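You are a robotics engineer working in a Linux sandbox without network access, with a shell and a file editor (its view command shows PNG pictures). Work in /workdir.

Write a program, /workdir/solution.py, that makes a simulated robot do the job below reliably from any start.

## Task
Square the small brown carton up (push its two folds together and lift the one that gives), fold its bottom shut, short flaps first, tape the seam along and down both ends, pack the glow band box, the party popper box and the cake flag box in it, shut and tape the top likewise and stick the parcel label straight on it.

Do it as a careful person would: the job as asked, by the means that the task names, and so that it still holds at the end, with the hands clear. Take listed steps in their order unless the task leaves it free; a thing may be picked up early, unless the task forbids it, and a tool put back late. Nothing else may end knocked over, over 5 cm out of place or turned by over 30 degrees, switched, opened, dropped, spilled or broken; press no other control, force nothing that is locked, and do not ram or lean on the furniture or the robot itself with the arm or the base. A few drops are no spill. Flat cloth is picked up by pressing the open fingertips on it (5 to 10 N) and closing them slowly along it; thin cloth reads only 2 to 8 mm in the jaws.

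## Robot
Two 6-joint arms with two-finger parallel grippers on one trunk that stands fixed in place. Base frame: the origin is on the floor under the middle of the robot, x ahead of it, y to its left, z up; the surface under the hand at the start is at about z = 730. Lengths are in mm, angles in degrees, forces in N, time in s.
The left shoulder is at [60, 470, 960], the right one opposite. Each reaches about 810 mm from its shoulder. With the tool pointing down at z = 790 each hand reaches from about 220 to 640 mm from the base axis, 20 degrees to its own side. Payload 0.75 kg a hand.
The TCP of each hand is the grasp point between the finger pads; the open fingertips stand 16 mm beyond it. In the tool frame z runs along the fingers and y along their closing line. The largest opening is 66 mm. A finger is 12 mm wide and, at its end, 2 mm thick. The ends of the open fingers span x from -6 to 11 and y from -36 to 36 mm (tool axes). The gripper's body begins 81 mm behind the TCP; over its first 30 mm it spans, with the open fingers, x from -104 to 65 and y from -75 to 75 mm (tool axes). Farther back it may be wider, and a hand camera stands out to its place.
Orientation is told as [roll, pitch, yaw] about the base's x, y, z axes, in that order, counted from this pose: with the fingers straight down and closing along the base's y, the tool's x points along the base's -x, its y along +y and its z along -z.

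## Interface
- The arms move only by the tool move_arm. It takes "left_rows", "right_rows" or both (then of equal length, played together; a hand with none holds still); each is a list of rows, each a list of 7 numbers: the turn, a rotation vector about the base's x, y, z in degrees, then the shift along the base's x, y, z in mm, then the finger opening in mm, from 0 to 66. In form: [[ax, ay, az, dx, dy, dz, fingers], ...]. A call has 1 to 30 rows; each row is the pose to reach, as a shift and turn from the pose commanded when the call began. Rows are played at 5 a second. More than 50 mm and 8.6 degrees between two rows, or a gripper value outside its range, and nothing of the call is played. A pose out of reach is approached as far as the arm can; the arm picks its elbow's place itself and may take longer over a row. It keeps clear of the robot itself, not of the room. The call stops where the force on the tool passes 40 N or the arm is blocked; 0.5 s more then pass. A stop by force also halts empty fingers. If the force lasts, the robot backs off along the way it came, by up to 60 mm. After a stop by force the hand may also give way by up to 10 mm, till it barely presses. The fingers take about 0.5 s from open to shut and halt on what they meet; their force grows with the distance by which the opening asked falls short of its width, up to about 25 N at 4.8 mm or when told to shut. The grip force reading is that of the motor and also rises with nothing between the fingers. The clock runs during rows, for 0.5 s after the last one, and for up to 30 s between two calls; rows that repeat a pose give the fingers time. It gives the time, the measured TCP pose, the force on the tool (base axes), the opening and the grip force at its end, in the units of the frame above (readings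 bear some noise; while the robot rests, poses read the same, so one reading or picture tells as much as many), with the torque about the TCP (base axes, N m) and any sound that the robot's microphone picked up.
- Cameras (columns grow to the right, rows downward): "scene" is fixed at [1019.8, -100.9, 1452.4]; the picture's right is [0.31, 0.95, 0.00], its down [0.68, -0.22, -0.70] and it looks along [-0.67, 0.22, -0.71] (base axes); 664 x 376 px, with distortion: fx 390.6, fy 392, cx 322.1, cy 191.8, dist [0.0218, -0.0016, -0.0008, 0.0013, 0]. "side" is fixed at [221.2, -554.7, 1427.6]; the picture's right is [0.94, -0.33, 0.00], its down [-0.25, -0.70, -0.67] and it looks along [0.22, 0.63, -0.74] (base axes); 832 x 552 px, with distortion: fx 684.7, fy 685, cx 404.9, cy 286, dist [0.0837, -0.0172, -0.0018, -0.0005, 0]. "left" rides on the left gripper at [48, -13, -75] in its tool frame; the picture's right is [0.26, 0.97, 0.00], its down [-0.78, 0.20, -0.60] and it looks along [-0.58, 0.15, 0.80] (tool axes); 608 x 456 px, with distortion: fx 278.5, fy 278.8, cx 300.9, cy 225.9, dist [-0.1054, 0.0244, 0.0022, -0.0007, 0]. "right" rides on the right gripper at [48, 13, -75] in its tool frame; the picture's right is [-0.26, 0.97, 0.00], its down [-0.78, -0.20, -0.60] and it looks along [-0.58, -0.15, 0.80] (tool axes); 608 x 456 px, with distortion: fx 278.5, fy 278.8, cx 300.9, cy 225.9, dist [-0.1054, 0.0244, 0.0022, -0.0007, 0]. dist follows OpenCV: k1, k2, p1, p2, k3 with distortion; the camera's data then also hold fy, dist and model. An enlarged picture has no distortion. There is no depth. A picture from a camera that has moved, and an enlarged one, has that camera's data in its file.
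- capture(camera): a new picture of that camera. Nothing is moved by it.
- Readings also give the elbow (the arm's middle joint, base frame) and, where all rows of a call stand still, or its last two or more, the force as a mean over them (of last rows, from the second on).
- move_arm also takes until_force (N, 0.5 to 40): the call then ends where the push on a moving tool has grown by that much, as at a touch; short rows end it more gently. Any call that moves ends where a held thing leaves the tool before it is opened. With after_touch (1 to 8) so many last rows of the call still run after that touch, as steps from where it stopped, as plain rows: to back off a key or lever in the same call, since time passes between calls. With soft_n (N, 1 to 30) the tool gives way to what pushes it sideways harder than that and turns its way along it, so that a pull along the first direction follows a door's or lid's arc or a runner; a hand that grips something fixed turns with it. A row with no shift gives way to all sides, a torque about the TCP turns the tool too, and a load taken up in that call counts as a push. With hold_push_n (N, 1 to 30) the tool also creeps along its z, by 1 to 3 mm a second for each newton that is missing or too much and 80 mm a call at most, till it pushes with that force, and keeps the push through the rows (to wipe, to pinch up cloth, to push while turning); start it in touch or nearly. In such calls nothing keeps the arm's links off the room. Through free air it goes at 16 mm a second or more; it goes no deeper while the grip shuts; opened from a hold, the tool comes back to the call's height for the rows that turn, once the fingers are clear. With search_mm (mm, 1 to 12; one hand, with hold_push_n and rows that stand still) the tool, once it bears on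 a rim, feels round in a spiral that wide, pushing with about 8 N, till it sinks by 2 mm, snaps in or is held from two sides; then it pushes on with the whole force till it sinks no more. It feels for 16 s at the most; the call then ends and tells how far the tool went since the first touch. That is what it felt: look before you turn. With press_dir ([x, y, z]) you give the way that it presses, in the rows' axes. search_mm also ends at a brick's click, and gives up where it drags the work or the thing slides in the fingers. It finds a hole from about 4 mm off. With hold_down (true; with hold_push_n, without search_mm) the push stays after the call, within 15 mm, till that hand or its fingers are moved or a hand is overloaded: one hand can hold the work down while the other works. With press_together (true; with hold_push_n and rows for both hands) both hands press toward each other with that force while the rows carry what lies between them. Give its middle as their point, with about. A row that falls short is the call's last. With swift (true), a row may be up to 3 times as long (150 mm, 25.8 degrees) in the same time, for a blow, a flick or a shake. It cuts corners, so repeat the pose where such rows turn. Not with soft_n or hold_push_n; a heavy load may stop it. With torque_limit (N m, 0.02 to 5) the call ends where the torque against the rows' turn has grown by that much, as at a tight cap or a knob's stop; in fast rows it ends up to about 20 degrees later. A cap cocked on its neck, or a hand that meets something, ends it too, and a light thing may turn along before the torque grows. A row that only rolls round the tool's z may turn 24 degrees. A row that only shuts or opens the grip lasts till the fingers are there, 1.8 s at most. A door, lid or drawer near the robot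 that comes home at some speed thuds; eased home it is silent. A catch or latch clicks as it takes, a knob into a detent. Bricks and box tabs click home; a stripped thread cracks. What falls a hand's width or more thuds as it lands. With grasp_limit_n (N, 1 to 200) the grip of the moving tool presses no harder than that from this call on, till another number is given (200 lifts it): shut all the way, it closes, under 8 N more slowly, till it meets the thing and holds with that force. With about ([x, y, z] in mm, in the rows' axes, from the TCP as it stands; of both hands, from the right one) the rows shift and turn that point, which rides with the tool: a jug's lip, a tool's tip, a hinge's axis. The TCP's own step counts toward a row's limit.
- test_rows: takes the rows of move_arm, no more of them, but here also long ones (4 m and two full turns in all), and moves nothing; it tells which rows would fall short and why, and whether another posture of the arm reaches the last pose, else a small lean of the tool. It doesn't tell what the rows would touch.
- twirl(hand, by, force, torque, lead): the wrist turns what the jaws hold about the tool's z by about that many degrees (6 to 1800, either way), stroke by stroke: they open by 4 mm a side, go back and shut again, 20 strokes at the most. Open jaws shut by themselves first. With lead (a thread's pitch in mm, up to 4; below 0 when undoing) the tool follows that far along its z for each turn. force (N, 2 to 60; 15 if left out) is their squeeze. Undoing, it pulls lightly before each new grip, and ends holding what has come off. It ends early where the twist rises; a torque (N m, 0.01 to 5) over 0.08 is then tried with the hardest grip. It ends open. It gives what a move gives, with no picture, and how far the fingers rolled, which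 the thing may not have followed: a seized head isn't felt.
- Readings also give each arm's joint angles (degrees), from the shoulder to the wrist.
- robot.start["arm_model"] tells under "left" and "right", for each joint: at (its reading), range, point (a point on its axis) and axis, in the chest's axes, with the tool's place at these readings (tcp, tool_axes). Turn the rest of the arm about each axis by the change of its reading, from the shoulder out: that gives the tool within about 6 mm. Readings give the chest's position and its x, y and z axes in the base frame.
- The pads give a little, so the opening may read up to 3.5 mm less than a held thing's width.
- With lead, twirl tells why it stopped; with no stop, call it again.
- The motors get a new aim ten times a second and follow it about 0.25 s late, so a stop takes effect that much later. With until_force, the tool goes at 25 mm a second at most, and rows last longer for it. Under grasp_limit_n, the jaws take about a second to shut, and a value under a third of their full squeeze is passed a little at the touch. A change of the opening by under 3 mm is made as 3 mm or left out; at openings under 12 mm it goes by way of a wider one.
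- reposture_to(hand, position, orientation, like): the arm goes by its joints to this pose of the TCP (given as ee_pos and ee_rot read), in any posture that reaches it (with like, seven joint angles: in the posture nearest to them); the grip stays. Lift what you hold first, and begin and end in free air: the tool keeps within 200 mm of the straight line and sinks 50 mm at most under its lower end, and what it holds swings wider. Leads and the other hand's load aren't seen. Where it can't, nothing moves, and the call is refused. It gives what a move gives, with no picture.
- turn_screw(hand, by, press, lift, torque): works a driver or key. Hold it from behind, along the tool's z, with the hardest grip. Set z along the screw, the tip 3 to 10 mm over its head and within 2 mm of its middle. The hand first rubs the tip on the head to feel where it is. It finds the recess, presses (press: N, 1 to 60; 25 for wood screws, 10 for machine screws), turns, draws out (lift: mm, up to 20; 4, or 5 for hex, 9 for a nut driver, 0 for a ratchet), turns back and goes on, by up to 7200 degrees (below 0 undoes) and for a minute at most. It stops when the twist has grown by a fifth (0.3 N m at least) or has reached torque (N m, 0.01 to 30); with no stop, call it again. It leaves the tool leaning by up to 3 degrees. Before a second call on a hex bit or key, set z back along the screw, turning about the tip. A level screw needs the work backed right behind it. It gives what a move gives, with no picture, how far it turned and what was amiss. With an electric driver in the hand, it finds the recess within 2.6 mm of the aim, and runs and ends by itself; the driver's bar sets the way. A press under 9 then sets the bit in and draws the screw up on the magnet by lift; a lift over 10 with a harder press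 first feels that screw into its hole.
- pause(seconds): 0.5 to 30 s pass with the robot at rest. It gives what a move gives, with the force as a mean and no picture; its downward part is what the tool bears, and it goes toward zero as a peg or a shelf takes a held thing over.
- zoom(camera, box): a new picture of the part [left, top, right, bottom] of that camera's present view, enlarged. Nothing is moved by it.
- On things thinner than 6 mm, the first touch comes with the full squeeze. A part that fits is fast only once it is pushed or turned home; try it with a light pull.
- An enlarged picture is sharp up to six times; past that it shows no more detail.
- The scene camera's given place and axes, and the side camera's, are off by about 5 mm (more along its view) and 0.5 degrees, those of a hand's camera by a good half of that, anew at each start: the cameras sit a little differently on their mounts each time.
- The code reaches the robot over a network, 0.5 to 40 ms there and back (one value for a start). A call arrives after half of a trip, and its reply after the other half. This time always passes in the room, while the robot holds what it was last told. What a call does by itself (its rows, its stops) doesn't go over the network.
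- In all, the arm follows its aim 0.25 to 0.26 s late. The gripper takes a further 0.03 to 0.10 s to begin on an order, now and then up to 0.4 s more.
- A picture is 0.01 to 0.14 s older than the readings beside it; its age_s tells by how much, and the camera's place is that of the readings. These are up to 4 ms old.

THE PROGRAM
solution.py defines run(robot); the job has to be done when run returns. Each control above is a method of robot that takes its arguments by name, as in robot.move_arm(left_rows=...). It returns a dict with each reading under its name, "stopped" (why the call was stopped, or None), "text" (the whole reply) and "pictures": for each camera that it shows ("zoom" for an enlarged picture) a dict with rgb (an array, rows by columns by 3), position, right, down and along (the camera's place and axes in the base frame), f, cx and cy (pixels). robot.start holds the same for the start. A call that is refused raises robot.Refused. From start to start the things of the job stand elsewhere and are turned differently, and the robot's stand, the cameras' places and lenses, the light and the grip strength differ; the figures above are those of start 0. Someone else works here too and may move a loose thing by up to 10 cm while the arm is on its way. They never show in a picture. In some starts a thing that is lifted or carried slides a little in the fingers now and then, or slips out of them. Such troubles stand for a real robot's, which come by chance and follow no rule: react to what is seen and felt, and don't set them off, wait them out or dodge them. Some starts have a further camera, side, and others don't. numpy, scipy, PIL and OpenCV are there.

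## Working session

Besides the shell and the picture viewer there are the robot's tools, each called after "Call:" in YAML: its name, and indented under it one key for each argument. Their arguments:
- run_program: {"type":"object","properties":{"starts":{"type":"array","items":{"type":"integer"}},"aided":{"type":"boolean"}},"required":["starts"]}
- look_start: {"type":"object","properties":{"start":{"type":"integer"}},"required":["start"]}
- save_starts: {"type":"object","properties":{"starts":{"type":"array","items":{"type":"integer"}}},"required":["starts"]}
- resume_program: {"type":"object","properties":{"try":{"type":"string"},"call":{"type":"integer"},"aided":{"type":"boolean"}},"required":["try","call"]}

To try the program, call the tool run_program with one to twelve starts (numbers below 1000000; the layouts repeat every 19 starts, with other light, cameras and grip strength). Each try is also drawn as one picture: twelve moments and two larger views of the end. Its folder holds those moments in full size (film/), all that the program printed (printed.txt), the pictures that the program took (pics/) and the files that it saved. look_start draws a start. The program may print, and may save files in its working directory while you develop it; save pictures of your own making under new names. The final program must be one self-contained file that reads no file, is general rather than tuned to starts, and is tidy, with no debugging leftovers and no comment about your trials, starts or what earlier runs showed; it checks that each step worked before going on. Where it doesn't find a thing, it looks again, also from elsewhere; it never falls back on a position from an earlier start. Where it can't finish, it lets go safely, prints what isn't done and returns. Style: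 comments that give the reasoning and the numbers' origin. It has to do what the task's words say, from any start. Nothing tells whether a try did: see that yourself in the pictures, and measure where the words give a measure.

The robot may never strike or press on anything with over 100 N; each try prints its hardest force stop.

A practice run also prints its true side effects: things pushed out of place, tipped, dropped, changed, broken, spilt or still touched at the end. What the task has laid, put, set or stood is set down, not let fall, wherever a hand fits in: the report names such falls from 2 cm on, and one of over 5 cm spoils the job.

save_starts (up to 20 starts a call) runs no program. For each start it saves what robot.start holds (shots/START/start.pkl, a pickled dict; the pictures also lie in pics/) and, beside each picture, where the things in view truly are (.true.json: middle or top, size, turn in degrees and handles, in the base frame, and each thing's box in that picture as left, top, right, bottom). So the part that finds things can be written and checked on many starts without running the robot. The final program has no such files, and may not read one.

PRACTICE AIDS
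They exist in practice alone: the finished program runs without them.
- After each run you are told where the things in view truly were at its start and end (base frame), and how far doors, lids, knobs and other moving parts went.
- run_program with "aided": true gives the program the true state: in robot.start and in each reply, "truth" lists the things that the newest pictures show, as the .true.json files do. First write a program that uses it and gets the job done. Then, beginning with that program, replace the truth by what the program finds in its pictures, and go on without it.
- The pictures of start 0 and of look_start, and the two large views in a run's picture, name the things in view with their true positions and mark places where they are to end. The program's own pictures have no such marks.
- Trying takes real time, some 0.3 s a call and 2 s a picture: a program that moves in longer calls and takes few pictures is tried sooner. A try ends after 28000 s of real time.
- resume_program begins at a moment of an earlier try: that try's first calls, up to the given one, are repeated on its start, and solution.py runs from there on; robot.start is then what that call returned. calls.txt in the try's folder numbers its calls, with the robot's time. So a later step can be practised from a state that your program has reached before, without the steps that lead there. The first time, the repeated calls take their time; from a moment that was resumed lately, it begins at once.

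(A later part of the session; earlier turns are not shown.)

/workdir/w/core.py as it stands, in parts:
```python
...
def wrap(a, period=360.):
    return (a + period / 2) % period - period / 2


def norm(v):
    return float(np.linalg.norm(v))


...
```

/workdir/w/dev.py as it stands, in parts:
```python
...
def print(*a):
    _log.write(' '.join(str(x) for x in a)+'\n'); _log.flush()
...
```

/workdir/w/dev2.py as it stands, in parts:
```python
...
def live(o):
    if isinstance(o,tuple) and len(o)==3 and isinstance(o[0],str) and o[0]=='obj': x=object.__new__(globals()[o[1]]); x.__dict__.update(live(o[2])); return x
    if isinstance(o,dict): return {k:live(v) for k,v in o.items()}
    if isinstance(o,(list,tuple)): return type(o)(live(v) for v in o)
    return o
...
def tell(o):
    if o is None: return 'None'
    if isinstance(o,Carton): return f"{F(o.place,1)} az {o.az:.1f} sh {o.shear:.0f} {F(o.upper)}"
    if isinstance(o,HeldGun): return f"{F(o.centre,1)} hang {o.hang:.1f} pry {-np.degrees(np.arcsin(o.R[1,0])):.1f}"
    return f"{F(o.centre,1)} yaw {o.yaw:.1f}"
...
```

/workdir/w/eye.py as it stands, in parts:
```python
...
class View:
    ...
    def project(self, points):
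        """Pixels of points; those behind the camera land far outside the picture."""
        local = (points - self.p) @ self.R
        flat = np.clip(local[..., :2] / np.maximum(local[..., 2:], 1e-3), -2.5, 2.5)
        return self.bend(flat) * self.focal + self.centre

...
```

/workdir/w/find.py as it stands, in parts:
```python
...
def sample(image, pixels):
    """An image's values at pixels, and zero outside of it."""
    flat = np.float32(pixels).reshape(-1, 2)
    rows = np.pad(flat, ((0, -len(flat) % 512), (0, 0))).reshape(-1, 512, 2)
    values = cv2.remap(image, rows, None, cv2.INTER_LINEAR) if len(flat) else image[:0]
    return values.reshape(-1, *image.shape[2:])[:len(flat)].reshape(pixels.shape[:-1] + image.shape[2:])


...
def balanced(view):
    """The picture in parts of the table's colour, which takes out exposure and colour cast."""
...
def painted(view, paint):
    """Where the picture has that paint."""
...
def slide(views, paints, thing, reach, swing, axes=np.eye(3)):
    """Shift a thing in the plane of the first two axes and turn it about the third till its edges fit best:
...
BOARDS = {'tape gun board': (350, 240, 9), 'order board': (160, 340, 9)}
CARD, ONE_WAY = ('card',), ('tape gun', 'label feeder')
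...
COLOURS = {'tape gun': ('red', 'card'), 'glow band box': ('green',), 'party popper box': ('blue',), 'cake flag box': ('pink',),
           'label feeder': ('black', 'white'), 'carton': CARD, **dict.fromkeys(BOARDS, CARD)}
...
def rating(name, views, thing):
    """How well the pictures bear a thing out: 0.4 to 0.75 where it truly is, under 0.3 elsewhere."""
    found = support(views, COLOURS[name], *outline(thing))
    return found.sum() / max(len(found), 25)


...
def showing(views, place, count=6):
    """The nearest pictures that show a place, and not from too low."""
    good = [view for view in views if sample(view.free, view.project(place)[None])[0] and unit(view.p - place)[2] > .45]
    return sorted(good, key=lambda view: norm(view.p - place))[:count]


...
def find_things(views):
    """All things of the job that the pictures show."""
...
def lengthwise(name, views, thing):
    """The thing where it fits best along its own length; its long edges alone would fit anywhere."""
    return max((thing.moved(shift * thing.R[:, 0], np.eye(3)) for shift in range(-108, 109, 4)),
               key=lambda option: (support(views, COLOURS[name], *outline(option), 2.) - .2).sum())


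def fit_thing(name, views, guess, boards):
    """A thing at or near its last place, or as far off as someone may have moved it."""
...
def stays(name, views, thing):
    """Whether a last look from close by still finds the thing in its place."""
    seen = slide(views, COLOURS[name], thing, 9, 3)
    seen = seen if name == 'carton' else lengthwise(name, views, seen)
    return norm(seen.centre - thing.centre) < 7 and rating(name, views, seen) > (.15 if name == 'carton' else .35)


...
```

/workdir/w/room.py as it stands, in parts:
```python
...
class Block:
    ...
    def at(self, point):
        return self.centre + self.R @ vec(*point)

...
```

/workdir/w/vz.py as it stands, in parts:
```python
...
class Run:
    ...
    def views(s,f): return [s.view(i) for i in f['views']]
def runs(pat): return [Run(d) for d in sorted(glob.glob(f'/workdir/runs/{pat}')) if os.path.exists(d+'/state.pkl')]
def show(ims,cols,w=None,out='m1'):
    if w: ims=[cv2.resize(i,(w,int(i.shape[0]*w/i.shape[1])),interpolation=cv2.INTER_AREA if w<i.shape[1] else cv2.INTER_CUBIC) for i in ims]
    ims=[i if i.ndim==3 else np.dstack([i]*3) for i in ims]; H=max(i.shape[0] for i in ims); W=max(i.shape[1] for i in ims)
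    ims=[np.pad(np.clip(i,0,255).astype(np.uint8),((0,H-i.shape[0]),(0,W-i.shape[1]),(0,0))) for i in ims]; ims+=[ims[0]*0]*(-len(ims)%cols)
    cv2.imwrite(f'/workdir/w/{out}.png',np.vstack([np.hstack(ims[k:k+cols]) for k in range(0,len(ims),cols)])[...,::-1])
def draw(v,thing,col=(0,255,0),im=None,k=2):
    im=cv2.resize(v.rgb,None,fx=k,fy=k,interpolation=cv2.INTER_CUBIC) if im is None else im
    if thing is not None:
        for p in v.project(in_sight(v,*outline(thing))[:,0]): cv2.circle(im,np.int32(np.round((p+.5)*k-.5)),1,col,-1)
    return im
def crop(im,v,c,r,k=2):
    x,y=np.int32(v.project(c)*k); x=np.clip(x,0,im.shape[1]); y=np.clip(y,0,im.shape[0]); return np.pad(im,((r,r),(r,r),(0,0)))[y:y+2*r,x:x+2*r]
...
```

```bash
cd /workdir/w; cat dev2.py; cat eye.py; cat t7.py; cat t10.py; cat rep.sh mk2.sh dry.sh
```

```text
# ================= development harness (not part of the final program)
import pickle, os, sys, time, copy, traceback
_log=open('log.txt','w') if os.getcwd().startswith('/workdir/runs') else sys.stdout
def log(*a): _log.write(' '.join(str(x) for x in a)+'\n'); _log.flush()
def F(v,n=0): return str(np.round(np.asarray(v,float),n).tolist()).replace('.0,',',').replace('.0]',']').replace(', ',',')
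class Spy:
    def __init__(s,robot): s.robot=robot; s.Refused=robot.Refused; s.start=robot.start; s.n=0; s.tr={}; s.fresh={}; s.shots=0; s.t0=time.time(); s.take(robot.start)
    def take(s,r):
        s.new={t['name'].replace('small brown ',''):t for t in r.get('truth',[])}
        for k,t in s.new.items():
            o=s.tr.get(k)
            if o and 'carton' not in k and P.__dict__.get('step',0)<13 and 'size' in t and norm(vec(*t['centre'])-o['centre'])>25 and not any(v is not None for v in P.load.values()): log(f'#{s.n}   moved',k,o['centre'],t['centre'],t['yaw'])
        s.tr.update(s.new)
    def __getattr__(s,name):
        def call(**a):
            r=getattr(s.robot,name)(**a); s.n+=1; s.take(r)
            if name in('capture','zoom'): s.shots+=1; return r
            if r['stopped']: log(f'#{s.n} STOPPED',r['stopped'][:90])
            f=sys._getframe(1)
            while f and f.f_code.co_name in('call','play','move','go','shift','<lambda>'): f=f.f_back
            s.where=f'{f.f_code.co_name}:{f.f_lineno}'
            return r
        return call
FITS=[]; TRACE=open('trace.txt','w') if _log is not sys.stdout else open(os.devnull,'w')
_play=Arms.play
def play(self,rows,**k):
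    n=len(self.heard); before=dict(self.sent),{h:self.reading(h) for h in HANDS}
    try:
        _play(self,rows,**k)
        for h in rows[0]: LAGS.append(dict(h=h,where=S.where,step=P.step,sent=self.sent[h],read=self.reading(h),sense=self.sense[h],aim=self.aim[h],trim=self.trim[h],push=self.push[h],load=self.load[h] is not None,sent0=before[0][h],read0=before[1][h],rows=np.array([r[h][0] for r in rows[-4:]]),n=len(rows)))
    finally:
        L=self.last; TRACE.write(f"#{S.n} {S.where} "+' '.join(f"{h[0]} p={F(self.pose(h)[0])} e={F(self.error(h),1)} F={F(L[h+'_contact_force'])} w={L[h+'_width']}" for h in rows[0])+' '+' '.join(self.heard[n:])+'\n'); TRACE.flush()
Arms.play=play
_picture=Watcher.picture
def picture(self,h):
    v=_picture(self,h); v.truth=S.new; v.index=S.shots; v.call=S.n; v.state=dict(step=P.step,tool={k:self.pose(k) for k in HANDS},width={k:self.width(k) for k in HANDS},room=copy.copy(self.room)); SHOTS.append(v); return v
Watcher.picture=picture; SHOTS=[]
def bare(v):
    d=dict(v.__dict__); d.pop('rgb'); d['free']=cv2.imencode('.png',d['free'])[1]; return {k:x for k,x in d.items() if not k.startswith('_')}
def plain(o):
    if isinstance(o,(Block,Carton,Rig)): return ('obj',type(o).__name__,plain(o.__dict__))
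    if isinstance(o,dict): return {k:plain(v) for k,v in o.items()}
    if isinstance(o,(list,tuple)): return type(o)(plain(v) for v in o)
    return o
def live(o):
    if isinstance(o,tuple) and len(o)==3 and isinstance(o[0],str) and o[0]=='obj': x=object.__new__(globals()[o[1]]); x.__dict__.update(live(o[2])); return x
    if isinstance(o,dict): return {k:live(v) for k,v in o.items()}
    if isinstance(o,(list,tuple)): return type(o)(live(v) for v in o)
    return o
def true_thing(name,T):
    t=T.get({'tape gun':'red tape gun'}.get(name,name))
    if not t: return None
    if name=='tape gun': return Gun(t['centre'],Rz(t['yaw']))
    if name=='label feeder':
        return Feeder(vec(*t['centre'][:2],776.5),Rz(t['yaw']+90))
    return Block(t['centre'],Rz(t['yaw']),t['size'])
def true_carton(T,guess):
    t=T.get('carton')
    if not t: return None
    az=guess.az+wrap(t['yaw']-guess.az,180); c=vec(*t['centre']); u,v=heading(az),heading(az-90)
    a=[T[k]['now'] for k in('carton right wall','carton left wall') if k in T]+[180-T[k]['now'] for k in('carton back wall',) if k in T]; a=a[0] if a else guess.shear
    if t['tilt']<45 or t['tilt']>135:
        lower=guess.lower; g=guess.but(lying=True,az=az,shear=a if not lower else 90.,place=c-(75*cos(a)*u if not lower else 0))
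    else:
        s=np.sign((guess.c-c)@v); e=1 if s>0 else -1; own=heading(t['yaw']+180)
        g=guess.but(lying=False,az=az,place=c+s*(1.75+75*sin(a))*v-75*cos(a)*own,shear=a if (own@u)*s>0 else 180-a)
    up=list(guess.upper); ends='top' if guess.lower else 'bottom'
    for k,f in T.items():
        if k.endswith(ends+' flap') and not g.lying:
            d=vec(*f['centre'])-g.c; short='left' in k or 'right' in k
            up[(0 if d@u>0 else 2) if short else (1 if d@v>0 else 3)]=f['now']
    return g.but(upper=up)
HPRY=10.3
def true_held(T,pose):
    t=T.get('red tape gun')
    if not t: return None
    p,R=pose; c=(t['centre']-p)@R; d=(vec(*t['centre'])-t['handles'][0])@R
    return HeldGun(c,Ry(-atan2(d[2],d[0]))@Rx(180)@Rz(-atan2(d[1],np.hypot(d[0],d[2]))-HPRY))
def merged(views):
    T={}
    for v in views: T.update(v.truth)
    return T
def tell(o):
    if o is None: return 'None'
    if isinstance(o,Carton): return f"{F(o.place,1)} az {o.az:.1f} sh {o.shear:.0f} {F(o.upper)}"
    if isinstance(o,HeldGun): return f"{F(o.centre,1)} hang {o.hang:.1f} pry {-np.degrees(np.arcsin(o.R[1,0])):.1f}"
    return f"{F(o.centre,1)} yaw {o.yaw:.1f}"
REAL={k:globals().get(k) for k in('find_things','fit_carton','fit_thing','stays','fit_held_gun')}
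USE=set(REAL); _strangers=strangers
def strangers(views,things): return DRY_OTHERS if DRY else _strangers(views,things)
DRY_OTHERS=[]
def record(kind,views,guess,true,*args,name=''):
    FITS.append(plain(dict(kind=kind,name=name,views=[v.index for v in views],guess=guess,true=true,step=P.step,call=S.n,pose=P.pose('right'))))
    got=None
    if REAL[kind] and not DRY:
        t=time.time(); got=REAL[kind](*args); t=time.time()-t
    if DRY: log(f'#{S.n} {name or kind[4:]}',tell(guess))
    else:
        W=got if kind!='fit_held_gun' or not got else HeldGun(args[1][0]+args[1][1]@got.centre,args[1][1]@got.R)
        log(f'#{S.n} {name or kind[4:]} v{views[-1].index}',tell(got),f'r{rating(name or ("carton" if kind=="fit_carton" else "tape gun"),views,W):.2f}' if got else '','| true',tell(true),f'{t:.0f}s' if t>2 else '')
    return got if kind in USE and not DRY else true
def fit_carton(views,guess): return record('fit_carton',views,guess,guess if DRY else true_carton(merged(views[-2:]),guess),views,guess)
def fit_thing(name,views,guess,boards): return record('fit_thing',views,guess,guess if DRY else true_thing(name,merged(views[-1:])),name,views,guess,boards,name=name)
def fit_held_gun(views,pose): return record('fit_held_gun',views,P.held_gun,P.held_gun if DRY else true_held(merged(views),pose),views,pose)
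def stays(name,views,thing):
    T=merged(views); t=true_carton(T,thing) if name=='carton' else true_thing(name,T)
    FITS.append(plain(dict(kind='stays',name=name,views=[v.index for v in views],guess=thing,true=t,step=P.step,call=S.n)))
    if DRY: return True
    got=REAL['stays'](name,views,thing); off=norm(t.centre-thing.centre) if t else 0
    if not got or off>12 or name=='carton': log(f'#{S.n} stays',name,got,f'true off {off:.0f}',f'r{rating(name,views,slide(views,COLOURS[name],thing,9,3)):.2f}')
    return got
_tape=tape_along
def tape_along(views,carton):
    if DRY: return np.ones(15,bool)
    t=_tape(views,carton); log('   tape',''.join('.#'[int(x)] for x in t)); return t
def find_things(views):
    T=S.tr; out={k:true_thing(k,T) for k in(*BOXES,'tape gun','label feeder','order board','tape gun board')}
    out['carton']=true_carton(T,Carton((400,0),90.,True,2.)); g=out['glow band box']
    if out['tape gun'] is None: out['tape gun']=Gun(vec(*g.at((59.5,-120,0))[:2],768),g.R)
    if out['tape gun board'] is None: out['tape gun board']=Block(vec(*g.at((60.5,-90,0))[:2],734.5),g.R,(350,240,9))
    g=out['party popper box']
    if out['label feeder'] is None: out['label feeder']=Feeder(vec(*g.at((0,141,0))[:2],776.5),g.R@Rz(90))
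    if out['order board'] is None: out['order board']=Block(vec(*g.at((0,40,0))[:2],734.5),g.R,(160,340,9))
    FITS.append(plain(dict(kind='find_things',views=[v.index for v in views],true=out)))
    pass
    if REAL['find_things'] and not DRY:
        got=REAL['find_things'](views)
        log('  ',*[f'{k[:6]}:'+(F((got[k].centre-out[k].centre)[:2]) if k in got else 'MISSING') for k in out])
        if 'find_things' in USE: return got
    return out
Carton.taped=False
DRY=False; RESUME=None; UNTIL=99; STATES={}
KEYS={}; LAGS=[]
def dump(): pickle.dump(KEYS,open('keys.pkl','wb')); pickle.dump(dict(lags=LAGS,states=STATES,fits=FITS,shots=plain([bare(v) for v in SHOTS])),open('state.pkl','wb'))
def run(robot):
    global P,S
    P=Packer.__new__(Packer); P.load={}; S=Spy(robot); S.where=''; Packer.__init__(P,S); first=0
    if robot.start['clock']>1:
        import glob
        key=lambda r:np.r_[r['left_joint angles'],r['right_joint angles']]
        for f in sorted(glob.glob('/workdir/runs/*/keys.pkl'))[::-1]:
            c=[(np.abs(q-key(robot.start)).max()+abs(t-robot.start['clock'])/20,k) for k,(t,q) in pickle.load(open(f,'rb')).items()]
            if min(c)[0]<1.5 and os.path.dirname(f)!=os.getcwd() and (not RESUME or any(r in f for r in RESUME)): break
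        else: log('no state'); return
        d=pickle.load(open(f.replace('keys','state'),'rb'))['states']; first=min(c)[1]; log('resumed',f,first,round(min(c)[0],2))
        S.n,S.tr,state=d[first]; P.__dict__.update(live(state)); STATES.update({k:v for k,v in d.items() if k<first})
        KEYS.update({k:v for k,v in pickle.load(open(f,'rb')).items() if k<first})
    try:
        for k,(name,step) in list(enumerate(P.steps()))[first:UNTIL]:
            P.step=k; STATES[k]=copy.deepcopy((S.n,S.tr,plain({a:b for a,b in P.__dict__.items() if a not in('robot','last')})))
            KEYS[k]=(P.last['clock'],np.r_[P.last['left_joint angles'],P.last['right_joint angles']])
            log(f'== {k} {name} at call {S.n}, {time.time()-S.t0:.0f}s'); step()
            if not DRY: dump()
        STATES[k+1]=copy.deepcopy((S.n,S.tr,plain({a:b for a,b in P.__dict__.items() if a not in('robot','last')})))
        KEYS[k+1]=(P.last['clock'],np.r_[P.last['left_joint angles'],P.last['right_joint angles']])
        log(f'== done at call {S.n}, {time.time()-S.t0:.0f}s')
    except Exception as e: log('FAILED',f'#{S.n}',repr(e),[f'{f.name}:{f.lineno}' for f in traceback.extract_tb(e.__traceback__)][1:]) if not isinstance(e,Stopped) else log('FAILED',f'#{S.n}',[f'{f.name}:{f.lineno}' for f in traceback.extract_tb(e.__traceback__)][1:])
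    if not DRY: dump()


# ---------------------------------------------------------------- cameras

# Outline of the open fingers in the left hand camera's picture; the right one is its mirror image.
FINGERS = [[(0, 148), (218, 131), (224, 170), (88, 456), (0, 456)],
           [(376, 200), (395, 178), (608, 278), (608, 456), (410, 456)]]


def rotation(M):
    """The rotation nearest to a matrix of rounded numbers."""
    U, _, V = np.linalg.svd(M)
    return U @ V


class View:
    """A picture with its camera: place p, axes R (right, down, along) and lens."""

    def __init__(self, name, picture, readings):
        self.name, self.rgb, self.readings = name, picture['rgb'], readings
        self.p = np.array(picture['position'], float)
        self.R = rotation(np.column_stack([picture[axis] for axis in ('right', 'down', 'along')]))
        self.focal = vec(picture['f'], picture.get('fy', picture['f']))
        self.centre = vec(picture['cx'], picture['cy'])
        self.dist = np.array(picture.get('dist', np.zeros(5)), float)
        self.free = np.ones(self.rgb.shape[:2], np.uint8)
        if name in HANDS:
            for outline in FINGERS:
                cv2.fillPoly(self.free, [np.int32([(x if name == 'left' else 604 - x, y) for x, y in outline])], 0)
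            self.free[148:, -5:] = 0

    def bend(self, flat):
        """Lens distortion, as in OpenCV."""
        k1, k2, p1, p2, k3 = self.dist
        x, y = flat[..., 0], flat[..., 1]
        r = x * x + y * y
        radial = 1 + r * (k1 + r * (k2 + r * k3))
        return np.stack([x * radial + 2 * p1 * x * y + p2 * (r + 2 * x * x),
                         y * radial + p1 * (r + 2 * y * y) + 2 * p2 * x * y], -1)

    def project(self, points):
        """Pixels of points; those behind the camera land far outside the picture."""
        local = (points - self.p) @ self.R
        flat = np.clip(local[..., :2] / np.maximum(local[..., 2:], 1e-3), -2.5, 2.5)
        return self.bend(flat) * self.focal + self.centre

    def flatten(self, pixels):
        """Pixels as points of the ideal picture plane at distance 1."""
        flat = bent = (np.asarray(pixels, float) - self.centre) / self.focal
        for _ in range(12):
            flat = flat + bent - self.bend(flat)
        return flat

    def rays(self, pixels):
        flat = self.flatten(pixels)
        return np.concatenate([flat, np.ones_like(flat[..., :1])], -1) @ self.R.T

    def hide(self, balls):
        """Leave out what lies behind these balls (x, y, z, radius)."""
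        for pixel, local, radius in zip(self.project(balls[:, :3]), (balls[:, :3] - self.p) @ self.R, balls[:, 3] + 6):
            if local[2] > radius and norm(local) < 2.2 * local[2]:
                cv2.circle(self.free, np.int32(pixel), int(self.focal[0] * radius * norm(local) / local[2] ** 2) + 1, 0, -1)

    def on_level(self, pixels, z):
        rays = self.rays(pixels)
        return self.p + rays * ((z - self.p[2]) / rays[..., 2:])


class Rig:
    """Where the hand cameras truly are: joint offsets (6), mount shift (3) and mount turn (3) for each arm."""

    # Expected size of these errors: the readings lie 2 to 6 degrees off, mostly at the wrist,
    # and a hand camera about 3 mm and 0.3 degrees.
    SPREAD = vec(.5, .5, .7, 2, 2, 2, 1.8, 1.8, 1.8, .2, .2, .2)
    # What such a model leaves unexplained in a single picture (mm, degrees).
    SLACK = vec(.6, .6, .6, .08, .08, .08)

    def __init__(self, views):
        self.mount, self.error = {}, {h: np.zeros(12) for h in HANDS}
        for view in views:
            p, R = forward(view.name, view.readings[view.name])
            self.mount[view.name] = (view.p - p) @ R, R.T @ view.R

    def camera(self, h, reading, error):
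        p, R = forward(h, reading + error[:6])
        return p + R @ (self.mount[h][0] + error[6:9]), R @ turn(error[9:]) @ self.mount[h][1]

    def place(self, view):
        view.p, view.R = self.camera(view.name, view.readings[view.name], self.error[view.name])
        return view

    def misfit(self, view, error):
        p, R = self.camera(view.name, view.readings[view.name], error)
        return np.r_[view.p - p, rotvec(view.R @ R.T)] / self.SLACK

    def fit(self, views):
        """Bundle adjustment on features of the room. Returns the number of sightings that agree, per hand."""
        point, shot, flat = feature_tracks(views)
        count, focal = len(views), views[0].focal[0]
        for round_, blur in enumerate([30, 20, 20, 10, 10, 5, 5, 3, 3, 2, 1.5, 1, 1, .7, .7, .7]):
            p, R = np.array([v.p for v in views])[shot], np.array([v.R for v in views])[shot]
            if round_ in (0, 2, 4, 6):
                points = triangulate(point, p, np.einsum('nij,nj->ni', R, np.c_[flat, np.ones(len(flat))]))
            arm = points[point] - p
            local = np.einsum('nji,nj->ni', R, arm)
            ahead = local[:, 2] > 60
            depth = np.where(ahead, local[:, 2], 1e3)[:, None]
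            miss = (local[:, :2] / depth - flat) * focal
            size = np.linalg.norm(miss, axis=1)
            weight = (ahead / np.hypot(1, size / blur) / max(.5, blur / 2))[:, None]
            by_local = np.concatenate([np.tile(np.eye(2), (len(flat), 1, 1)), -(local[:, :2] / depth)[:, :, None]], 2)
            by_point = np.einsum('nij,nkj->nik', by_local * (focal * weight / depth)[:, :, None], R)
            by_camera = np.concatenate([-by_point, np.radians(np.cross(by_point, arm[:, None]))], 2)
            A, B, miss = blocks(by_camera, shot, count), blocks(by_point, point, len(points)), (miss * weight).ravel()

            # The points are eliminated (Schur complement); cameras and arm errors remain.
            own = np.zeros((len(points), 3, 3))
            np.add.at(own, point, np.einsum('nij,nik->njk', by_point, by_point))
            own += np.eye(3) * (1e-3 * (round_ < 6) * np.trace(own, axis1=1, axis2=2)[:, None, None] + 1e-6)
            loose, both = blocks(np.linalg.inv(own), np.arange(len(points)), len(points)), A.T @ B
            ties, tied = self.ties(views)
            normal, slope = ties.T @ ties, ties.T @ tied
            normal[:6 * count, :6 * count] += (A.T @ A - both @ loose @ both.T).toarray()
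            slope[:6 * count] += A.T @ miss - both @ (loose @ (B.T @ miss))
            step = -np.linalg.solve(normal, slope)
            points -= (loose @ (B.T @ miss + both.T @ step[:6 * count])).reshape(-1, 3)
            for view, move in zip(views, step[:6 * count].reshape(-1, 6)):
                view.p, view.R = view.p + move[:3], turn(move[3:]) @ view.R
            for h, change in zip(HANDS, step[6 * count:].reshape(2, 12)):
                self.error[h] = self.error[h] + change
        names = np.array([v.name for v in views])[shot]
        return {h: int((ahead & (size < 1) & (names == h)).sum()) for h in HANDS}

    def ties(self, views):
        """Linearised residuals that tie each camera to its arm, and the arm errors to zero."""
        n = 6 * len(views)
        ties, tied = np.zeros((n + 24, n + 24)), np.zeros(n + 24)
        for k, view in enumerate(views):
            rows, first, error = slice(6 * k, 6 * k + 6), n + 12 * HANDS.index(view.name), self.error[view.name]
            tied[rows] = self.misfit(view, error)
            ties[rows, rows] = np.diag(1 / self.SLACK)
            ties[rows, first:first + 12] = np.transpose([self.misfit(view, error + d) - tied[rows] for d in np.eye(12) * .01]) / .01
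        ties[n:, n:] = np.diag(1 / np.tile(self.SPREAD, 2))
        tied[n:] = ties[n:, n:] @ np.concatenate([self.error[h] for h in HANDS])
        return ties, tied


def blocks(values, columns, count):
    """A sparse matrix with one of the given blocks in each block row."""
    rows, width = values.shape[1:]
    return sparse.bsr_matrix((values, columns, np.arange(len(values) + 1)), (rows * len(values), width * count)).tocsr()


def triangulate(point, origins, rays):
    """Where the rays of each point meet; parallel rays give a point across the room."""
    rays = rays / np.linalg.norm(rays, axis=1, keepdims=True)
    across = np.eye(3) - rays[:, :, None] * rays[:, None]
    A, b = np.zeros((point.max() + 1, 3, 3)), np.zeros((point.max() + 1, 3))
    np.add.at(A, point, across + 3e-4 * np.eye(3))
    np.add.at(b, point, np.einsum('nij,nj->ni', across, origins) + 3e-4 * (origins + 2500 * rays))
    return np.linalg.solve(A, b[:, :, None])[:, :, 0]


def feature_tracks(views):
    """SIFT features seen in three pictures or more: for each sighting its track, picture and ideal place."""
    sift, flats, looks = cv2.SIFT_create(1800, contrastThreshold=.012, enable_precise_upscale=True), [], []
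    for view in views:
        keys, look = sift.detectAndCompute(cv2.cvtColor(view.rgb, cv2.COLOR_RGB2GRAY), view.free)
        flats.append(view.flatten([key.pt for key in keys]))
        looks.append(np.sqrt(look / (look.sum(1, keepdims=True) + 1e-6)))
    first, pairs = np.cumsum([0] + [len(f) for f in flats]), []
    for i in range(len(views)):
        for j in range(i):
            apart = 1 - looks[i] @ looks[j].T
            each, mate = np.arange(len(apart)), apart.argmin(1)
            best, mutual = apart[each, mate], apart.argmin(0)[mate] == each
            apart[each, mate] = 9
            clear = np.flatnonzero(mutual & (best < .62 * apart.min(1)))
            if len(clear) >= 14:
                agree = cv2.findEssentialMat(flats[i][clear], flats[j][mate[clear]], np.eye(3), cv2.RANSAC, .999, 1 / 280)[1]
                if agree is not None and agree.sum() >= 12:
                    pairs += [(first[i] + k, first[j] + mate[k]) for k in clear[agree.ravel() > 0]]
    if not pairs:
        raise Trouble('the hand cameras show nothing to calibrate on')
    graph = sparse.coo_matrix((np.ones(len(pairs)), tuple(np.transpose(pairs))), (first[-1], first[-1]))
    track, shot = connected_components(graph, directed=False)[1], np.repeat(np.arange(len(views)), np.diff(first))
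    sightings = np.bincount(track)
    pictures = np.bincount(np.unique(track * len(views) + shot) // len(views))
    good = ((sightings >= 3) & (pictures == sightings))[track]
    return np.unique(track[good], return_inverse=True)[1], shot[good], np.concatenate(flats)[good]
exec(open('/workdir/w/vz.py').read())
ims=[]
def yw(t): return t.az if isinstance(t,Carton) else t.yaw
for r in sum((runs(p) for p in sys.argv[1:]),[]):
    f=r.fits[0]; V=r.views(f); t=time.time(); got=find_things(V); print(r.name,f'{time.time()-t:.1f}s')
    for k,c in got.items():
        if k not in f['true']: print('   ',k,F(c.centre),F(c.half*2),F(c.yaw)); continue
        T=f['true'][k]; per=360 if k in('tape gun','label feeder') else 180
        print(f'   {k:18s}',F((c.centre-T.centre),1),f'{wrap(yw(c)-yw(T),per):.1f} sup {c.support:.2f}',*([f'| score {c.score:.2f}',F(c.guess.centre-c.centre),f'{wrap(yw(c.guess)-yw(c),per):.0f}'] if hasattr(c,'score') else []))
        if len(ims)<32:
            v=showing(V,c.centre)[0]; ims.append(crop(draw(v,c),v,c.centre,240))
show(ims,8,240)
exec(open('/workdir/w/vz.py').read())
ims=[]
for r in sys.argv[1:]:
    R=Run(r)
    for f in R.fits:
        if f['kind']=='fit_carton' and f['step'] in(7,17) :
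            for v in R.views(f)[:2]: ims.append(crop(draw(v,None,k=3),v,f['true'].c+20*Z,320,3)[60:560])
show(ims,2)
#!/bin/sh
# w/rep.sh 085 : compact report of a batch
cd /workdir; for d in runs/$1_*; do echo "${d#runs/}: $(grep '^==' $d/log.txt | tail -1 | cut -c4-60) | $(grep -E '^   tape' $d/log.txt | cut -c9- | tr '\n' ' ')"; grep -E 'STOPPED|FAILED| moved |None  |stays.* False|MISSING|NOTE' $d/log.txt | cut -c1-${2:-170} | head -${3:-6} | sed 's/^/    /'; done
#!/bin/sh
# w/mk2.sh 'python line' : dev build
cd /workdir; cat w/core.py w/room.py w/eye.py $(ls w/find.py 2>/dev/null) w/job.py w/dev2.py > solution.py; echo "$1" >> solution.py; python3 -c "import ast;ast.parse(open('solution.py').read())"
#!/bin/sh
cd /workdir; OMP_NUM_THREADS=1 python3 w/dry2.py "$@" > /tmp/dry.txt 2>&1; grep -E "^[0-9]|FAILED|! square|! label|Error" /tmp/dry.txt | tr '\n' ' ' | sed 's/ \([0-9]*: calls\)/\n\1/g; s/  */ /g; s/array//g' | cut -c1-260; echo
grep -E "^[0-9]|^   ! [0-9]" /tmp/dry.txt | sed "s/'//g" | awk '/^[0-9]/{n=$1; next} {k=$2; $1="";$2=""; if(index(a[k],$0)==0) a[k]=a[k] " " n $0} END{for(k in a) print k, a[k]}' | sed 's/  */ /g' | sort -n | cut -c1-300
```

```bash
cd /workdir; ls runs | tail -30; ls runs/085_start20; cat runs/085_start20/log.txt | cut -c1-220 | tail -30
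```

```text
078_start22
078_start24
078_start26
078_start29
079_start19
079_start24
079_start26
079_start29
080_start19
080_start22
080_start24
080_start26
080_start27
080_start29
081_start26
082_start19
083_start19
084_start19
085_start19
085_start20
085_start21
085_start22
085_start23
085_start24
085_start25
085_start27
085_start28
085_start29
085_start32
085_start35
calls.txt
film
film.png
keys.pkl
log.txt
pics
printed.txt
solution.py
state.pkl
trace.txt
== 5 taping the bottom at call 131, 998s
#134 tape gun v41 [465.2,-402.7,768] yaw -8.0 r0.76 | true None 
#151 held_gun v44 [47.6,-16.5,41.3] hang 51.0 pry -0.0 r0.57 | true [54.1,-19.6,43.8] hang 51.1 pry 0.2 2s
#177 carton v46 [352.1,-4.2] az 82.8 sh 89 [90,90,90,90] r0.53 | true [358,-1.7] az 83.0 sh 89 [90,90,90,90] 
   tape ......#########
== 6 turning it round at call 177, 1158s
#186 carton v48 [351.9,0.5] az 134.7 sh 89 [90,90,90,90] r0.51 | true [357.2,3.3] az 135.0 sh 89 [90,90,90,90] 
#195 carton v50 [350.6,-0.1] az 224.8 sh 89 [90,90,90,90] r0.53 | true [356.7,2.2] az 225.0 sh 89 [90,90,90,90] 
#204 carton v52 [351.9,0.7] az 264.0 sh 89 [90,90,90,90] r0.55 | true [357.8,3.3] az 264.0 sh 89 [90,90,90,90] 
== 7 taping the rest of the bottom at call 204, 1219s
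#209 tape gun v53 [466.4,-403.7,768] yaw -7.2 r0.76 | true None 
#226 held_gun v56 [47,-16.9,45.7] hang 52.5 pry 0.4 r0.60 | true [53.1,-18.9,45.6] hang 52.3 pry 0.0 2s
#252 carton v58 [351.5,1.2] az 84.2 sh 89 [90,90,90,90] r0.53 | true [356.8,4.3] az 84.0 sh 89 [90,90,90,90] 
   tape ###############
== 8 turning it over at call 252, 1366s
#270 carton v60 [465,7.2] az 90.7 sh 90 [0,0,0,0] r0.52 | true [471,9] az 91.0 sh 90 [0,0,0,0] 
#282 carton v62 [360.2,-0.6] az 84.8 sh 90 [0,0,0,0] r0.50 | true [365.6,2.6] az 85.0 sh 91 [0,-1,-0,1] 
== 9 spreading the top flaps at call 282, 1425s
#291 carton v64 [361.3,-3.6] az 82.3 sh 90 [0,-8,0,-10] r0.51 | true [366.2,-1.4] az 82.0 sh 91 [0,-8,-0,-8] 
== 10 packing the glow band box at call 291, 1441s
#294 glow band box v65 [426.5,-275.7,757] yaw 171.1 r0.76 | true [433,-273,757] yaw -9.0 
#313 carton v69 [363.9,-4.4] az 83.1 sh 90 [0,-8,-2,-8] r0.46 | true [369.3,-2.1] az 83.0 sh 91 [0,-8,-0,-8] 
== 11 packing the party popper box at call 313, 1478s
#316 party popper box v70 [416.7,352.2,760] yaw 92.0 r0.78 | true [421,354,760] yaw -88.0 
#335 carton v74 [363.7,-4.8] az 83.2 sh 90 [0,-8,0,-8] r0.44 | true [369.3,-2.1] az 83.0 sh 91 [0,-8,-0,-8] 
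== 12 packing the cake flag box at call 335, 1511s
#338 cake flag box v75 None  | true [336,351,755] yaw -88.0 
#341 cake flag box v76 None  | true [336,351,755] yaw -88.0 
#344 cake flag box v77 None  | true [336,351,755] yaw -88.0 
FAILED #344 Trouble('the cake flag box is not to be seen') ['<lambda>:1387', 'pack:1775', 'see:1249']
```

```bash
cd /workdir/w; cat > t13.py <<'E'
exec(open('/workdir/w/vz.py').read())
ims=[]
for r in ('085_start20','085_start29'):
    R=Run(r)
    fs=[f for f in R.fits if f.get('name')=='cake flag box']
    for f in fs:
        V=R.views(f); g=f['guess']; name='cake flag box'
        near=slide(V,COLOURS[name],g,14,6); near=slide(V,COLOURS[name],lengthwise(name,V,near),6,3)
        print(r,tell(g),'->',tell(near),f'{rating(name,V,near):.2f}','true',tell(f['true']))
    v=V[0]; ims+= [crop(draw(v,near),v,near.centre,200), crop(cv2.resize(np.clip(balanced(v)*160,0,255),None,fx=2,fy=2),v,near.centre,200), crop(cv2.resize(np.dstack([painted(v,'pink')]*3),None,fx=2,fy=2),v,near.centre,200)]
    hsv=cv2.cvtColor(balanced(v),cv2.COLOR_RGB2HSV); px=v.project(np.array([near.at((x,y,16)) for x in (-42,42) for y in (-20,0,20)])); print(sample(hsv,px))
show(ims,3)
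E
timeout 300 python3 t13.py
```

```text
085_start20 [331.5,348.8,755] yaw 92.3 -> [333.3,349.8,755] yaw 94.1 0.32 true [336,351,755] yaw -88.0
085_start20 [331.5,348.8,755] yaw 92.3 -> [331.9,349.8,755] yaw 92.2 0.40 true [336,351,755] yaw -88.0
085_start20 [331.5,348.8,755] yaw 92.3 -> [331.8,350,755] yaw 92.1 0.38 true [336,351,755] yaw -88.0
[[ 41.82   0.14   1.18]
 [350.26   0.3    1.11]
 [ 42.57   0.14   1.18]
 [345.55   0.55   1.16]
 [ 29.68   0.14   1.18]
 [ 11.91   0.14   1.19]]
085_start29 [242.5,313,755] yaw 93.8 -> [240.7,318.6,755] yaw 93.6 0.63 true [236,317,755] yaw -86.0
085_start29 [240.7,318.6,755] yaw 93.6 -> [241.2,318,755] yaw 93.4 0.60 true [236,317,755] yaw -86.0
085_start29 [240.7,318.6,755] yaw 93.6 -> [240.6,318.9,755] yaw 94.1 0.44 true [236,317,755] yaw -86.0
085_start29 [240.7,318.6,755] yaw 93.6 -> [239.3,320,755] yaw 93.5 0.42 true [236,317,755] yaw -86.0
085_start29 [240.7,318.6,755] yaw 93.6 -> [239.9,320,755] yaw 93.8 0.39 true [236,317,755] yaw -86.0
[[ 26.62   0.04   1.24]
 [349.19   0.24   1.21]
 [  6.66   0.05   1.24]
 [346.84   0.53   1.21]
 [348.2    0.09   1.24]
 [347.2    0.16   1.24]]
```

View /workdir/w/m1.png

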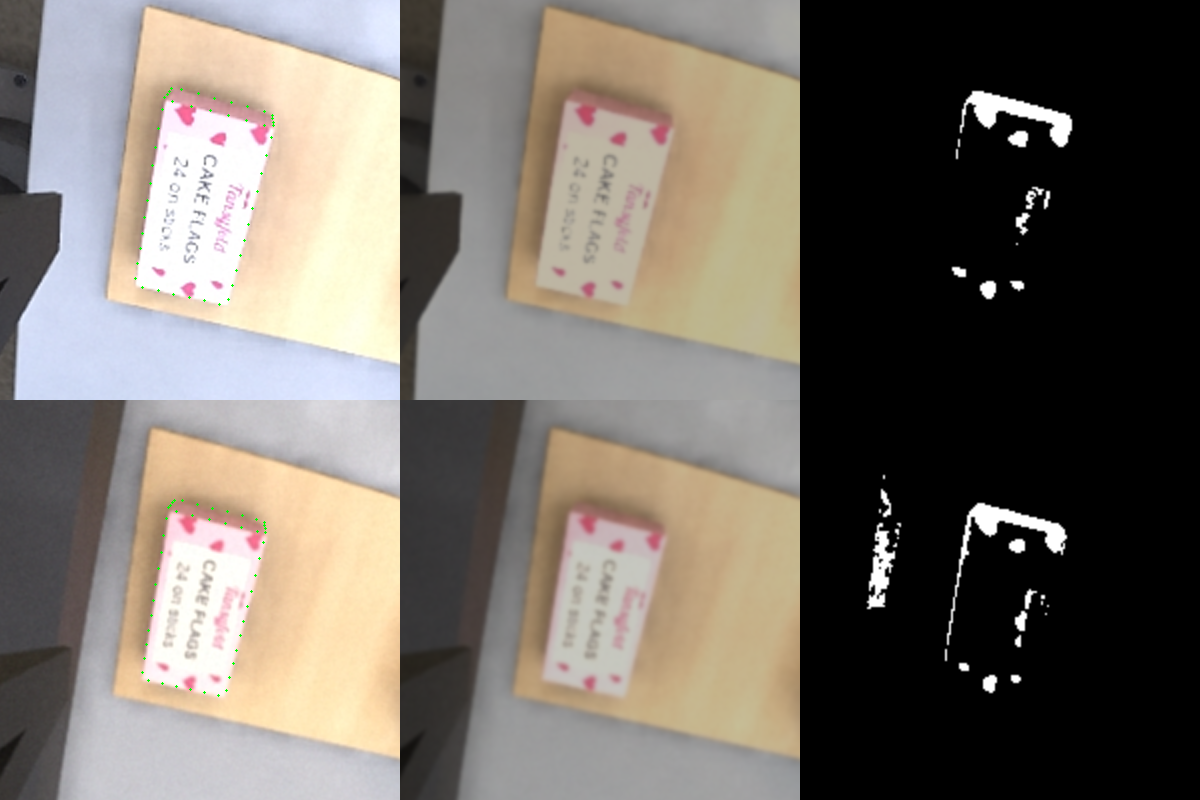

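```bash
cd /workdir/w; cat > t13.py <<'E'
exec(open('/workdir/w/vz.py').read())
ims=[]
for r in ('085_start27','085_start28','085_start32'):
    R=Run(r)
    f=[f for f in R.fits if f['kind']=='find_things'][-1]
    try: V=R.views(f)
    except Exception as e: print(e); continue
    for name in ('tape gun board','cake flag box'):
        T=f['true'][name]; S=showing(V,T.centre); print(r,name,tell(T),f'{rating(name,S,slide(S,COLOURS[name],T,14,6)):.2f}',[tuple(np.round(v.rgb.reshape(-1,3)[1000]/np.maximum(balanced(v).reshape(-1,3)[1000],1e-3))) for v in S[:2]])
        v=S[0]; ims+=[v.rgb,painted(v,COLOURS[name][0])]
show(ims,4,400)
E
sed -i 's/if v.state\[.step.\]==0 and i<=26:/if v.state["step"]==0 and i<=26 and 1 in s.D["states"]:/' vz.py
timeout 300 python3 t13.py; head -8 ../runs/085_start2[78]/log.txt ../runs/085_start32/log.txt | cut -c1-200
```

```text
085_start27 tape gun board [415,-364,734] yaw 167.0 0.27 [(np.float32(250.0), np.float32(248.0), np.float32(254.0)), (np.float32(198.0), np.float32(195.0), np.float32(207.0))]
085_start27 cake flag box [275,335,755] yaw -90.0 0.50 [(np.float32(203.0), np.float32(205.0), np.float32(217.0)), (np.float32(206.0), np.float32(210.0), np.float32(223.0))]
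085_start28 tape gun board [403,-308,734] yaw -87.0 0.44 [(np.float32(170.0), np.float32(178.0), np.float32(197.0)), (np.float32(180.0), np.float32(190.0), np.float32(209.0))]
085_start28 cake flag box [554,340,755] yaw 80.0 0.33 [(np.float32(195.0), np.float32(194.0), np.float32(205.0)), (np.float32(216.0), np.float32(215.0), np.float32(227.0))]
085_start32 tape gun board [437,-322,734] yaw -91.0 0.28 [(np.float32(211.0), np.float32(216.0), np.float32(233.0)), (np.float32(224.0), np.float32(229.0), np.float32(249.0))]
085_start32 cake flag box [331,326,755] yaw -82.0 0.35 [(np.float32(208.0), np.float32(208.0), np.float32(205.0)), (np.float32(215.0), np.float32(217.0), np.float32(216.0))]
==> ../runs/085_start27/log.txt <==
== 0 looking round at call 0, 0s
   glow b:[-1,-6] party :[6,-3] cake f:[6,-3] tape g:[-1,-3] label :[5,-5] order :[6,-4] tape g:MISSING carton:[2,-4]
   glow b:[-1,-6] party :[6,-4] cake f:[6,-3] tape g:[-1,-3] label :[5,-5] order :[6,-5] tape g:MISSING carton:[2,-4]
   glow b:[-1,-6] party :[6,-4] cake f:[6,-3] tape g:[-1,-3] label :[5,-5] order :[6,-5] tape g:MISSING carton:[2,-4]
   glow b:[-1,-6] party :[6,-4] cake f:[6,-3] tape g:[-1,-3] label :[6,-5] order :[6,-5] tape g:MISSING carton:[2,-4]
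   glow b:[-1,-6] party :[6,-4] cake f:[6,-3] tape g:[-1,-3] label :[6,-5] order :[6,-5] tape g:MISSING carton:[2,-4]
FAILED #61 Trouble('not found: tape gun board') ['calibrate:1196']

==> ../runs/085_start28/log.txt <==
== 0 looking round at call 0, 0s
   glow b:[-3,-3] party :MISSING cake f:MISSING tape g:[-4,-7] label :[7,-2] order :[7,-4] tape g:[-2,-4] carton:[-0,0]
   glow b:[-3,-3] party :[4,-8] cake f:MISSING tape g:[-4,-7] label :[5,-2] order :[6,-4] tape g:[0,-1] carton:[-0,0]
   glow b:[-3,-3] party :[4,-8] cake f:MISSING tape g:[-4,-7] label :[6,-4] order :[6,-4] tape g:[0,-1] carton:[-0,0]
   glow b:[-3,-2] party :[4,-8] cake f:MISSING tape g:[-4,-7] label :[6,-4] order :[7,-4] tape g:[1,-3] carton:[-0,0]
   glow b:[-3,-2] party :[4,-8] cake f:MISSING tape g:[-4,-7] label :[5,-6] order :[7,-4] tape g:[1,-3] carton:[-0,0]
FAILED #61 Trouble('not found: cake flag box') ['calibrate:1196']

==> ../runs/085_start32/log.txt <==
== 0 looking round at call 0, 0s
   glow b:[-3,-1] party :[-1,1] cake f:MISSING tape g:[-4,-1] label :[-1,1] order :[1,1] tape g:MISSING carton:[-2,-0]
   glow b:[-3,-1] party :[-1,1] cake f:MISSING tape g:[-4,-2] label :[-1,1] order :[1,1] tape g:MISSING carton:[-2,-0]
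   glow b:[-2,-1] party :[-1,1] cake f:MISSING tape g:[-4,-2] label :[-1,1] order :[1,1] tape g:MISSING carton:[-2,-0]
   glow b:[-3,-1] party :[-1,1] cake f:MISSING tape g:[-4,-1] label :[-2,1] order :[1,1] tape g:MISSING carton:[-2,-0]
   glow b:[-3,-1] party :[-1,1] cake f:[-0,1] tape g:[-4,-1] label :[-2,1] order :[1,1] tape g:MISSING carton:[-2,-0]
FAILED #61 Trouble('not found: tape gun board') ['calibrate:1196']
```

View /workdir/w/m1.png

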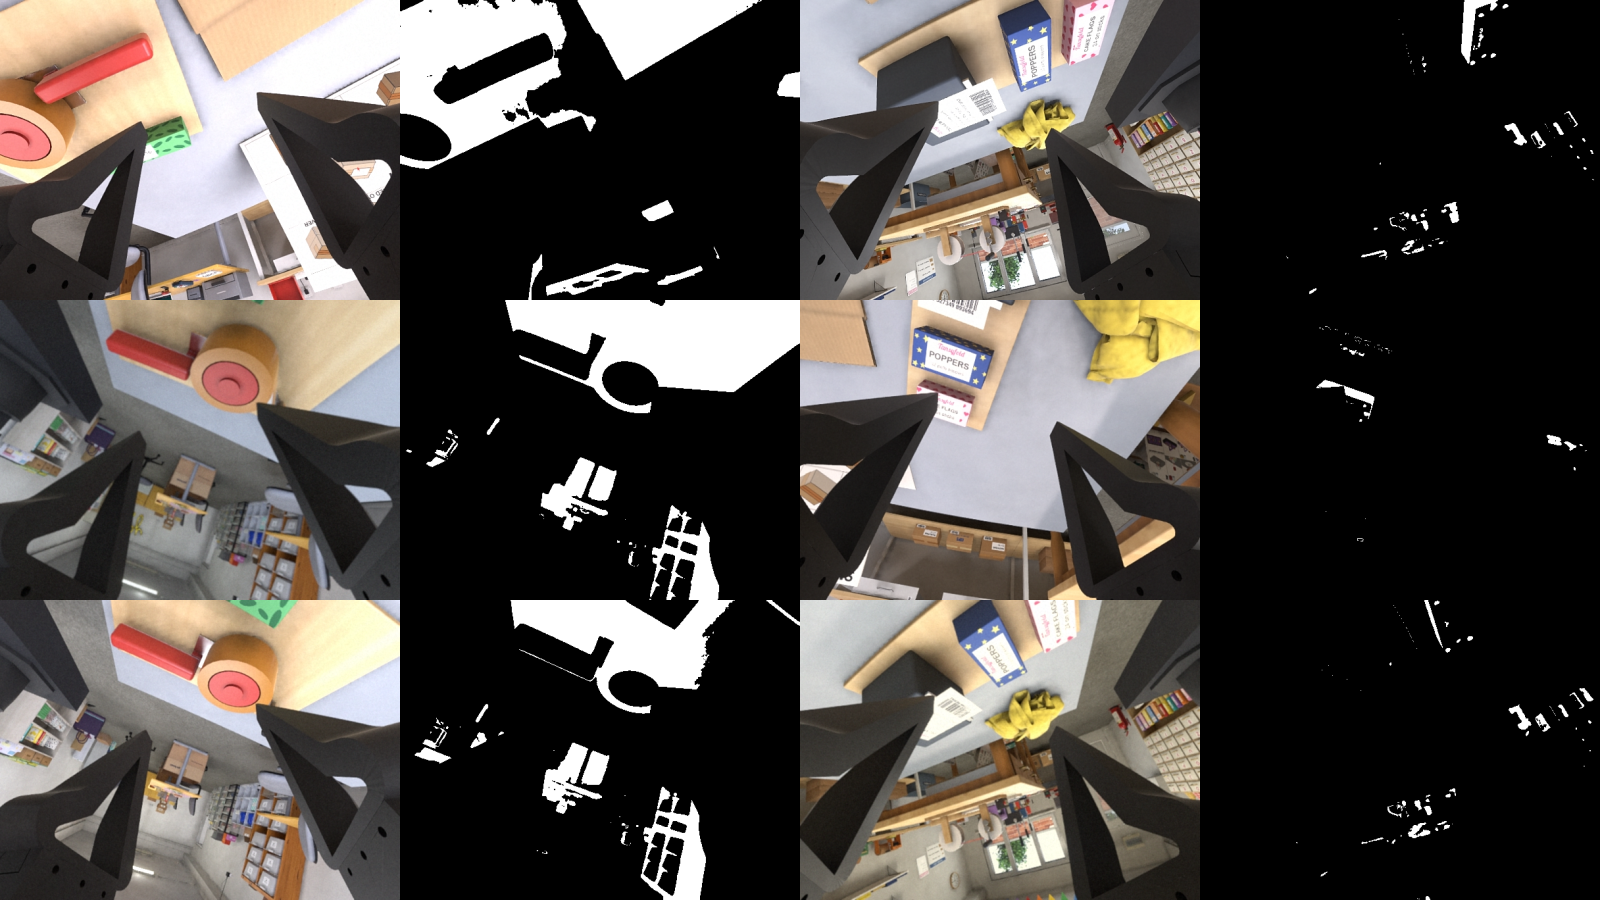

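```bash
cd /workdir/w; cat > rg.py <<'E'
"""regression of thing finding: rg.py survey|things [patterns]"""
exec(open('/workdir/w/vz.py').read())
def yw(t): return t.az if isinstance(t,Carton) else t.yaw
mode=sys.argv[1]; RS=sum((runs(p) for p in sys.argv[2:]),[]); seen=set()
for r in RS:
    if mode=='survey':
        fs=[f for f in r.fits if f['kind']=='find_things']
        if not fs or r.name[4:] in seen: continue
        seen.add(r.name[4:]); f=fs[0]; V=r.views(f); t=time.time(); got=find_things(V); out=[]
        for k,T in f['true'].items():
            per=360 if k in ONE_WAY else 180
            if k not in got: out.append(f'{k[:4]} MISSING'); continue
            c=got[k]; e=norm((c.centre-T.centre)[:2]); a=abs(wrap(yw(c)-yw(T),per))
            out.append(f'{k[:4]} {rating(k,showing(V,c.centre),c):.2f}'+(f'!{e:.0f}/{a:.0f}' if e>10 or a>4 else ''))
        print(r.name,f'{time.time()-t:.0f}s',*out,flush=True)
    else:
        out=[]
        for f in r.fits:
            if f['kind'] not in('fit_thing','stays') or f['name']=='carton' or (os.environ.get('N') and os.environ['N'] not in f['name']): continue
            try: V=r.views(f)
            except Exception: continue
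            name,T=f['name'],f['true']; boards=[b for k,b in live(r.D['states'][max(r.D['states'])][2])['things'].items() if k in BOARDS]
            if f['kind']=='stays':
                s=stays(name,V,f['guess']); g=slide(V,COLOURS[name],f['guess'],9,3); out.append(f'[{name[:4]} {"ok" if s else "NO"} {rating(name,V,g):.2f}'+(f' off{norm(T.centre-f["guess"].centre):.0f}' if T and (not s or norm(T.centre-f["guess"].centre)>12) else '')+']')
            else:
                c=fit_thing(name,V,f['guess'],boards)
                if not c: out.append(f'{name[:4]} NONE'); continue
                e=norm((c.centre-T.centre)[:2]) if T else 0
                out.append(f'{name[:4]} {rating(name,V,c):.2f}'+(f'!{e:.0f}' if e>10 else ''))
        if out: print(r.name,*out,flush=True)
E
ls -d ../runs/*/state.pkl | sed 's/.*runs.//; s/.state.pkl//' | tr '\n' ' '; (OMP_NUM_THREADS=1 timeout 550 python3 rg.py survey '085*' '080*' '07*' > /tmp/s.txt 2>&1 &) ; N=cake OMP_NUM_THREADS=1 timeout 500 python3 rg.py things '07*' '08*'; sleep 100; cat /tmp/s.txt
```

```text
005_start0 006_start0 007_start0 008_start0 009_start0 010_start0 011_start0 011_start7 012_start0 013_start0 014_start0 015_start0 016_start0 017_start0 018_start0 019_start0 020_start0 021_start0 022_start0 023_start0 024_start0 025_start0 026_start0 027_start0 028_start0 029_start0 030_start0 031_start0 032_start0 033_start0 034_start0 035_start0 036_start0 037_start0 038_start0 039_start0 040_start0 041_start0 042_start0 043_start0 044_start0 045_start0 046_start0 047_start0 048_start0 049_start0 050_start0 051_start0 052_start0 053_start0 054_start0 055_start0 056_start0 057_start0 058_start0 059_start0 060_start0 061_start0 062_start0 063_start0 064_start0 065_start0 066_start0 067_start0 068_start0 069_start0 070_start0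 071_start0 072_start0 073_start0 074_start0 075_start19 075_start22 075_start24 075_start25 075_start26 075_start29 076_start19 077_start22 077_start24 077_start25 077_start29 078_start19 078_start22 078_start24 078_start26 078_start29 079_start19 079_start24 079_start26 079_start29 080_start19 080_start22 080_start24 080_start26 080_start27 080_start29 081_start26 082_start19 083_start19 084_start19 085_start19 085_start20 085_start21 085_start22 085_start23 085_start24 085_start25 085_start27 085_start28 085_start29 085_start32 085_start35 Traceback (most recent call last):
  File "/workdir/w/rg.py", line 4, in <module>
    mode=sys.argv[1]; RS=sum((runs(p) for p in sys.argv[2:]),[]); seen=set()
                         ~~~^^^^^^^^^^^^^^^^^^^^^^^^^^^^^^^^^^^^
  File "/workdir/w/rg.py", line 4, in <genexpr>
    mode=sys.argv[1]; RS=sum((runs(p) for p in sys.argv[2:]),[]); seen=set()
                              ~~~~^^^
  File "<string>", line 20, in runs
  File "<string>", line 10, in __init__
KeyError: 'fits'Traceback (most recent call last):
  File "/workdir/w/rg.py", line 4, in <module>
    mode=sys.argv[1]; RS=sum((runs(p) for p in sys.argv[2:]),[]); seen=set()
                         ~~~^^^^^^^^^^^^^^^^^^^^^^^^^^^^^^^^^^^^
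  File "/workdir/w/rg.py", line 4, in <genexpr>
    mode=sys.argv[1]; RS=sum((runs(p) for p in sys.argv[2:]),[]); seen=set()
                              ~~~~^^^
  File "<string>", line 20, in runs
  File "<string>", line 10, in __init__
KeyError: 'fits'
```

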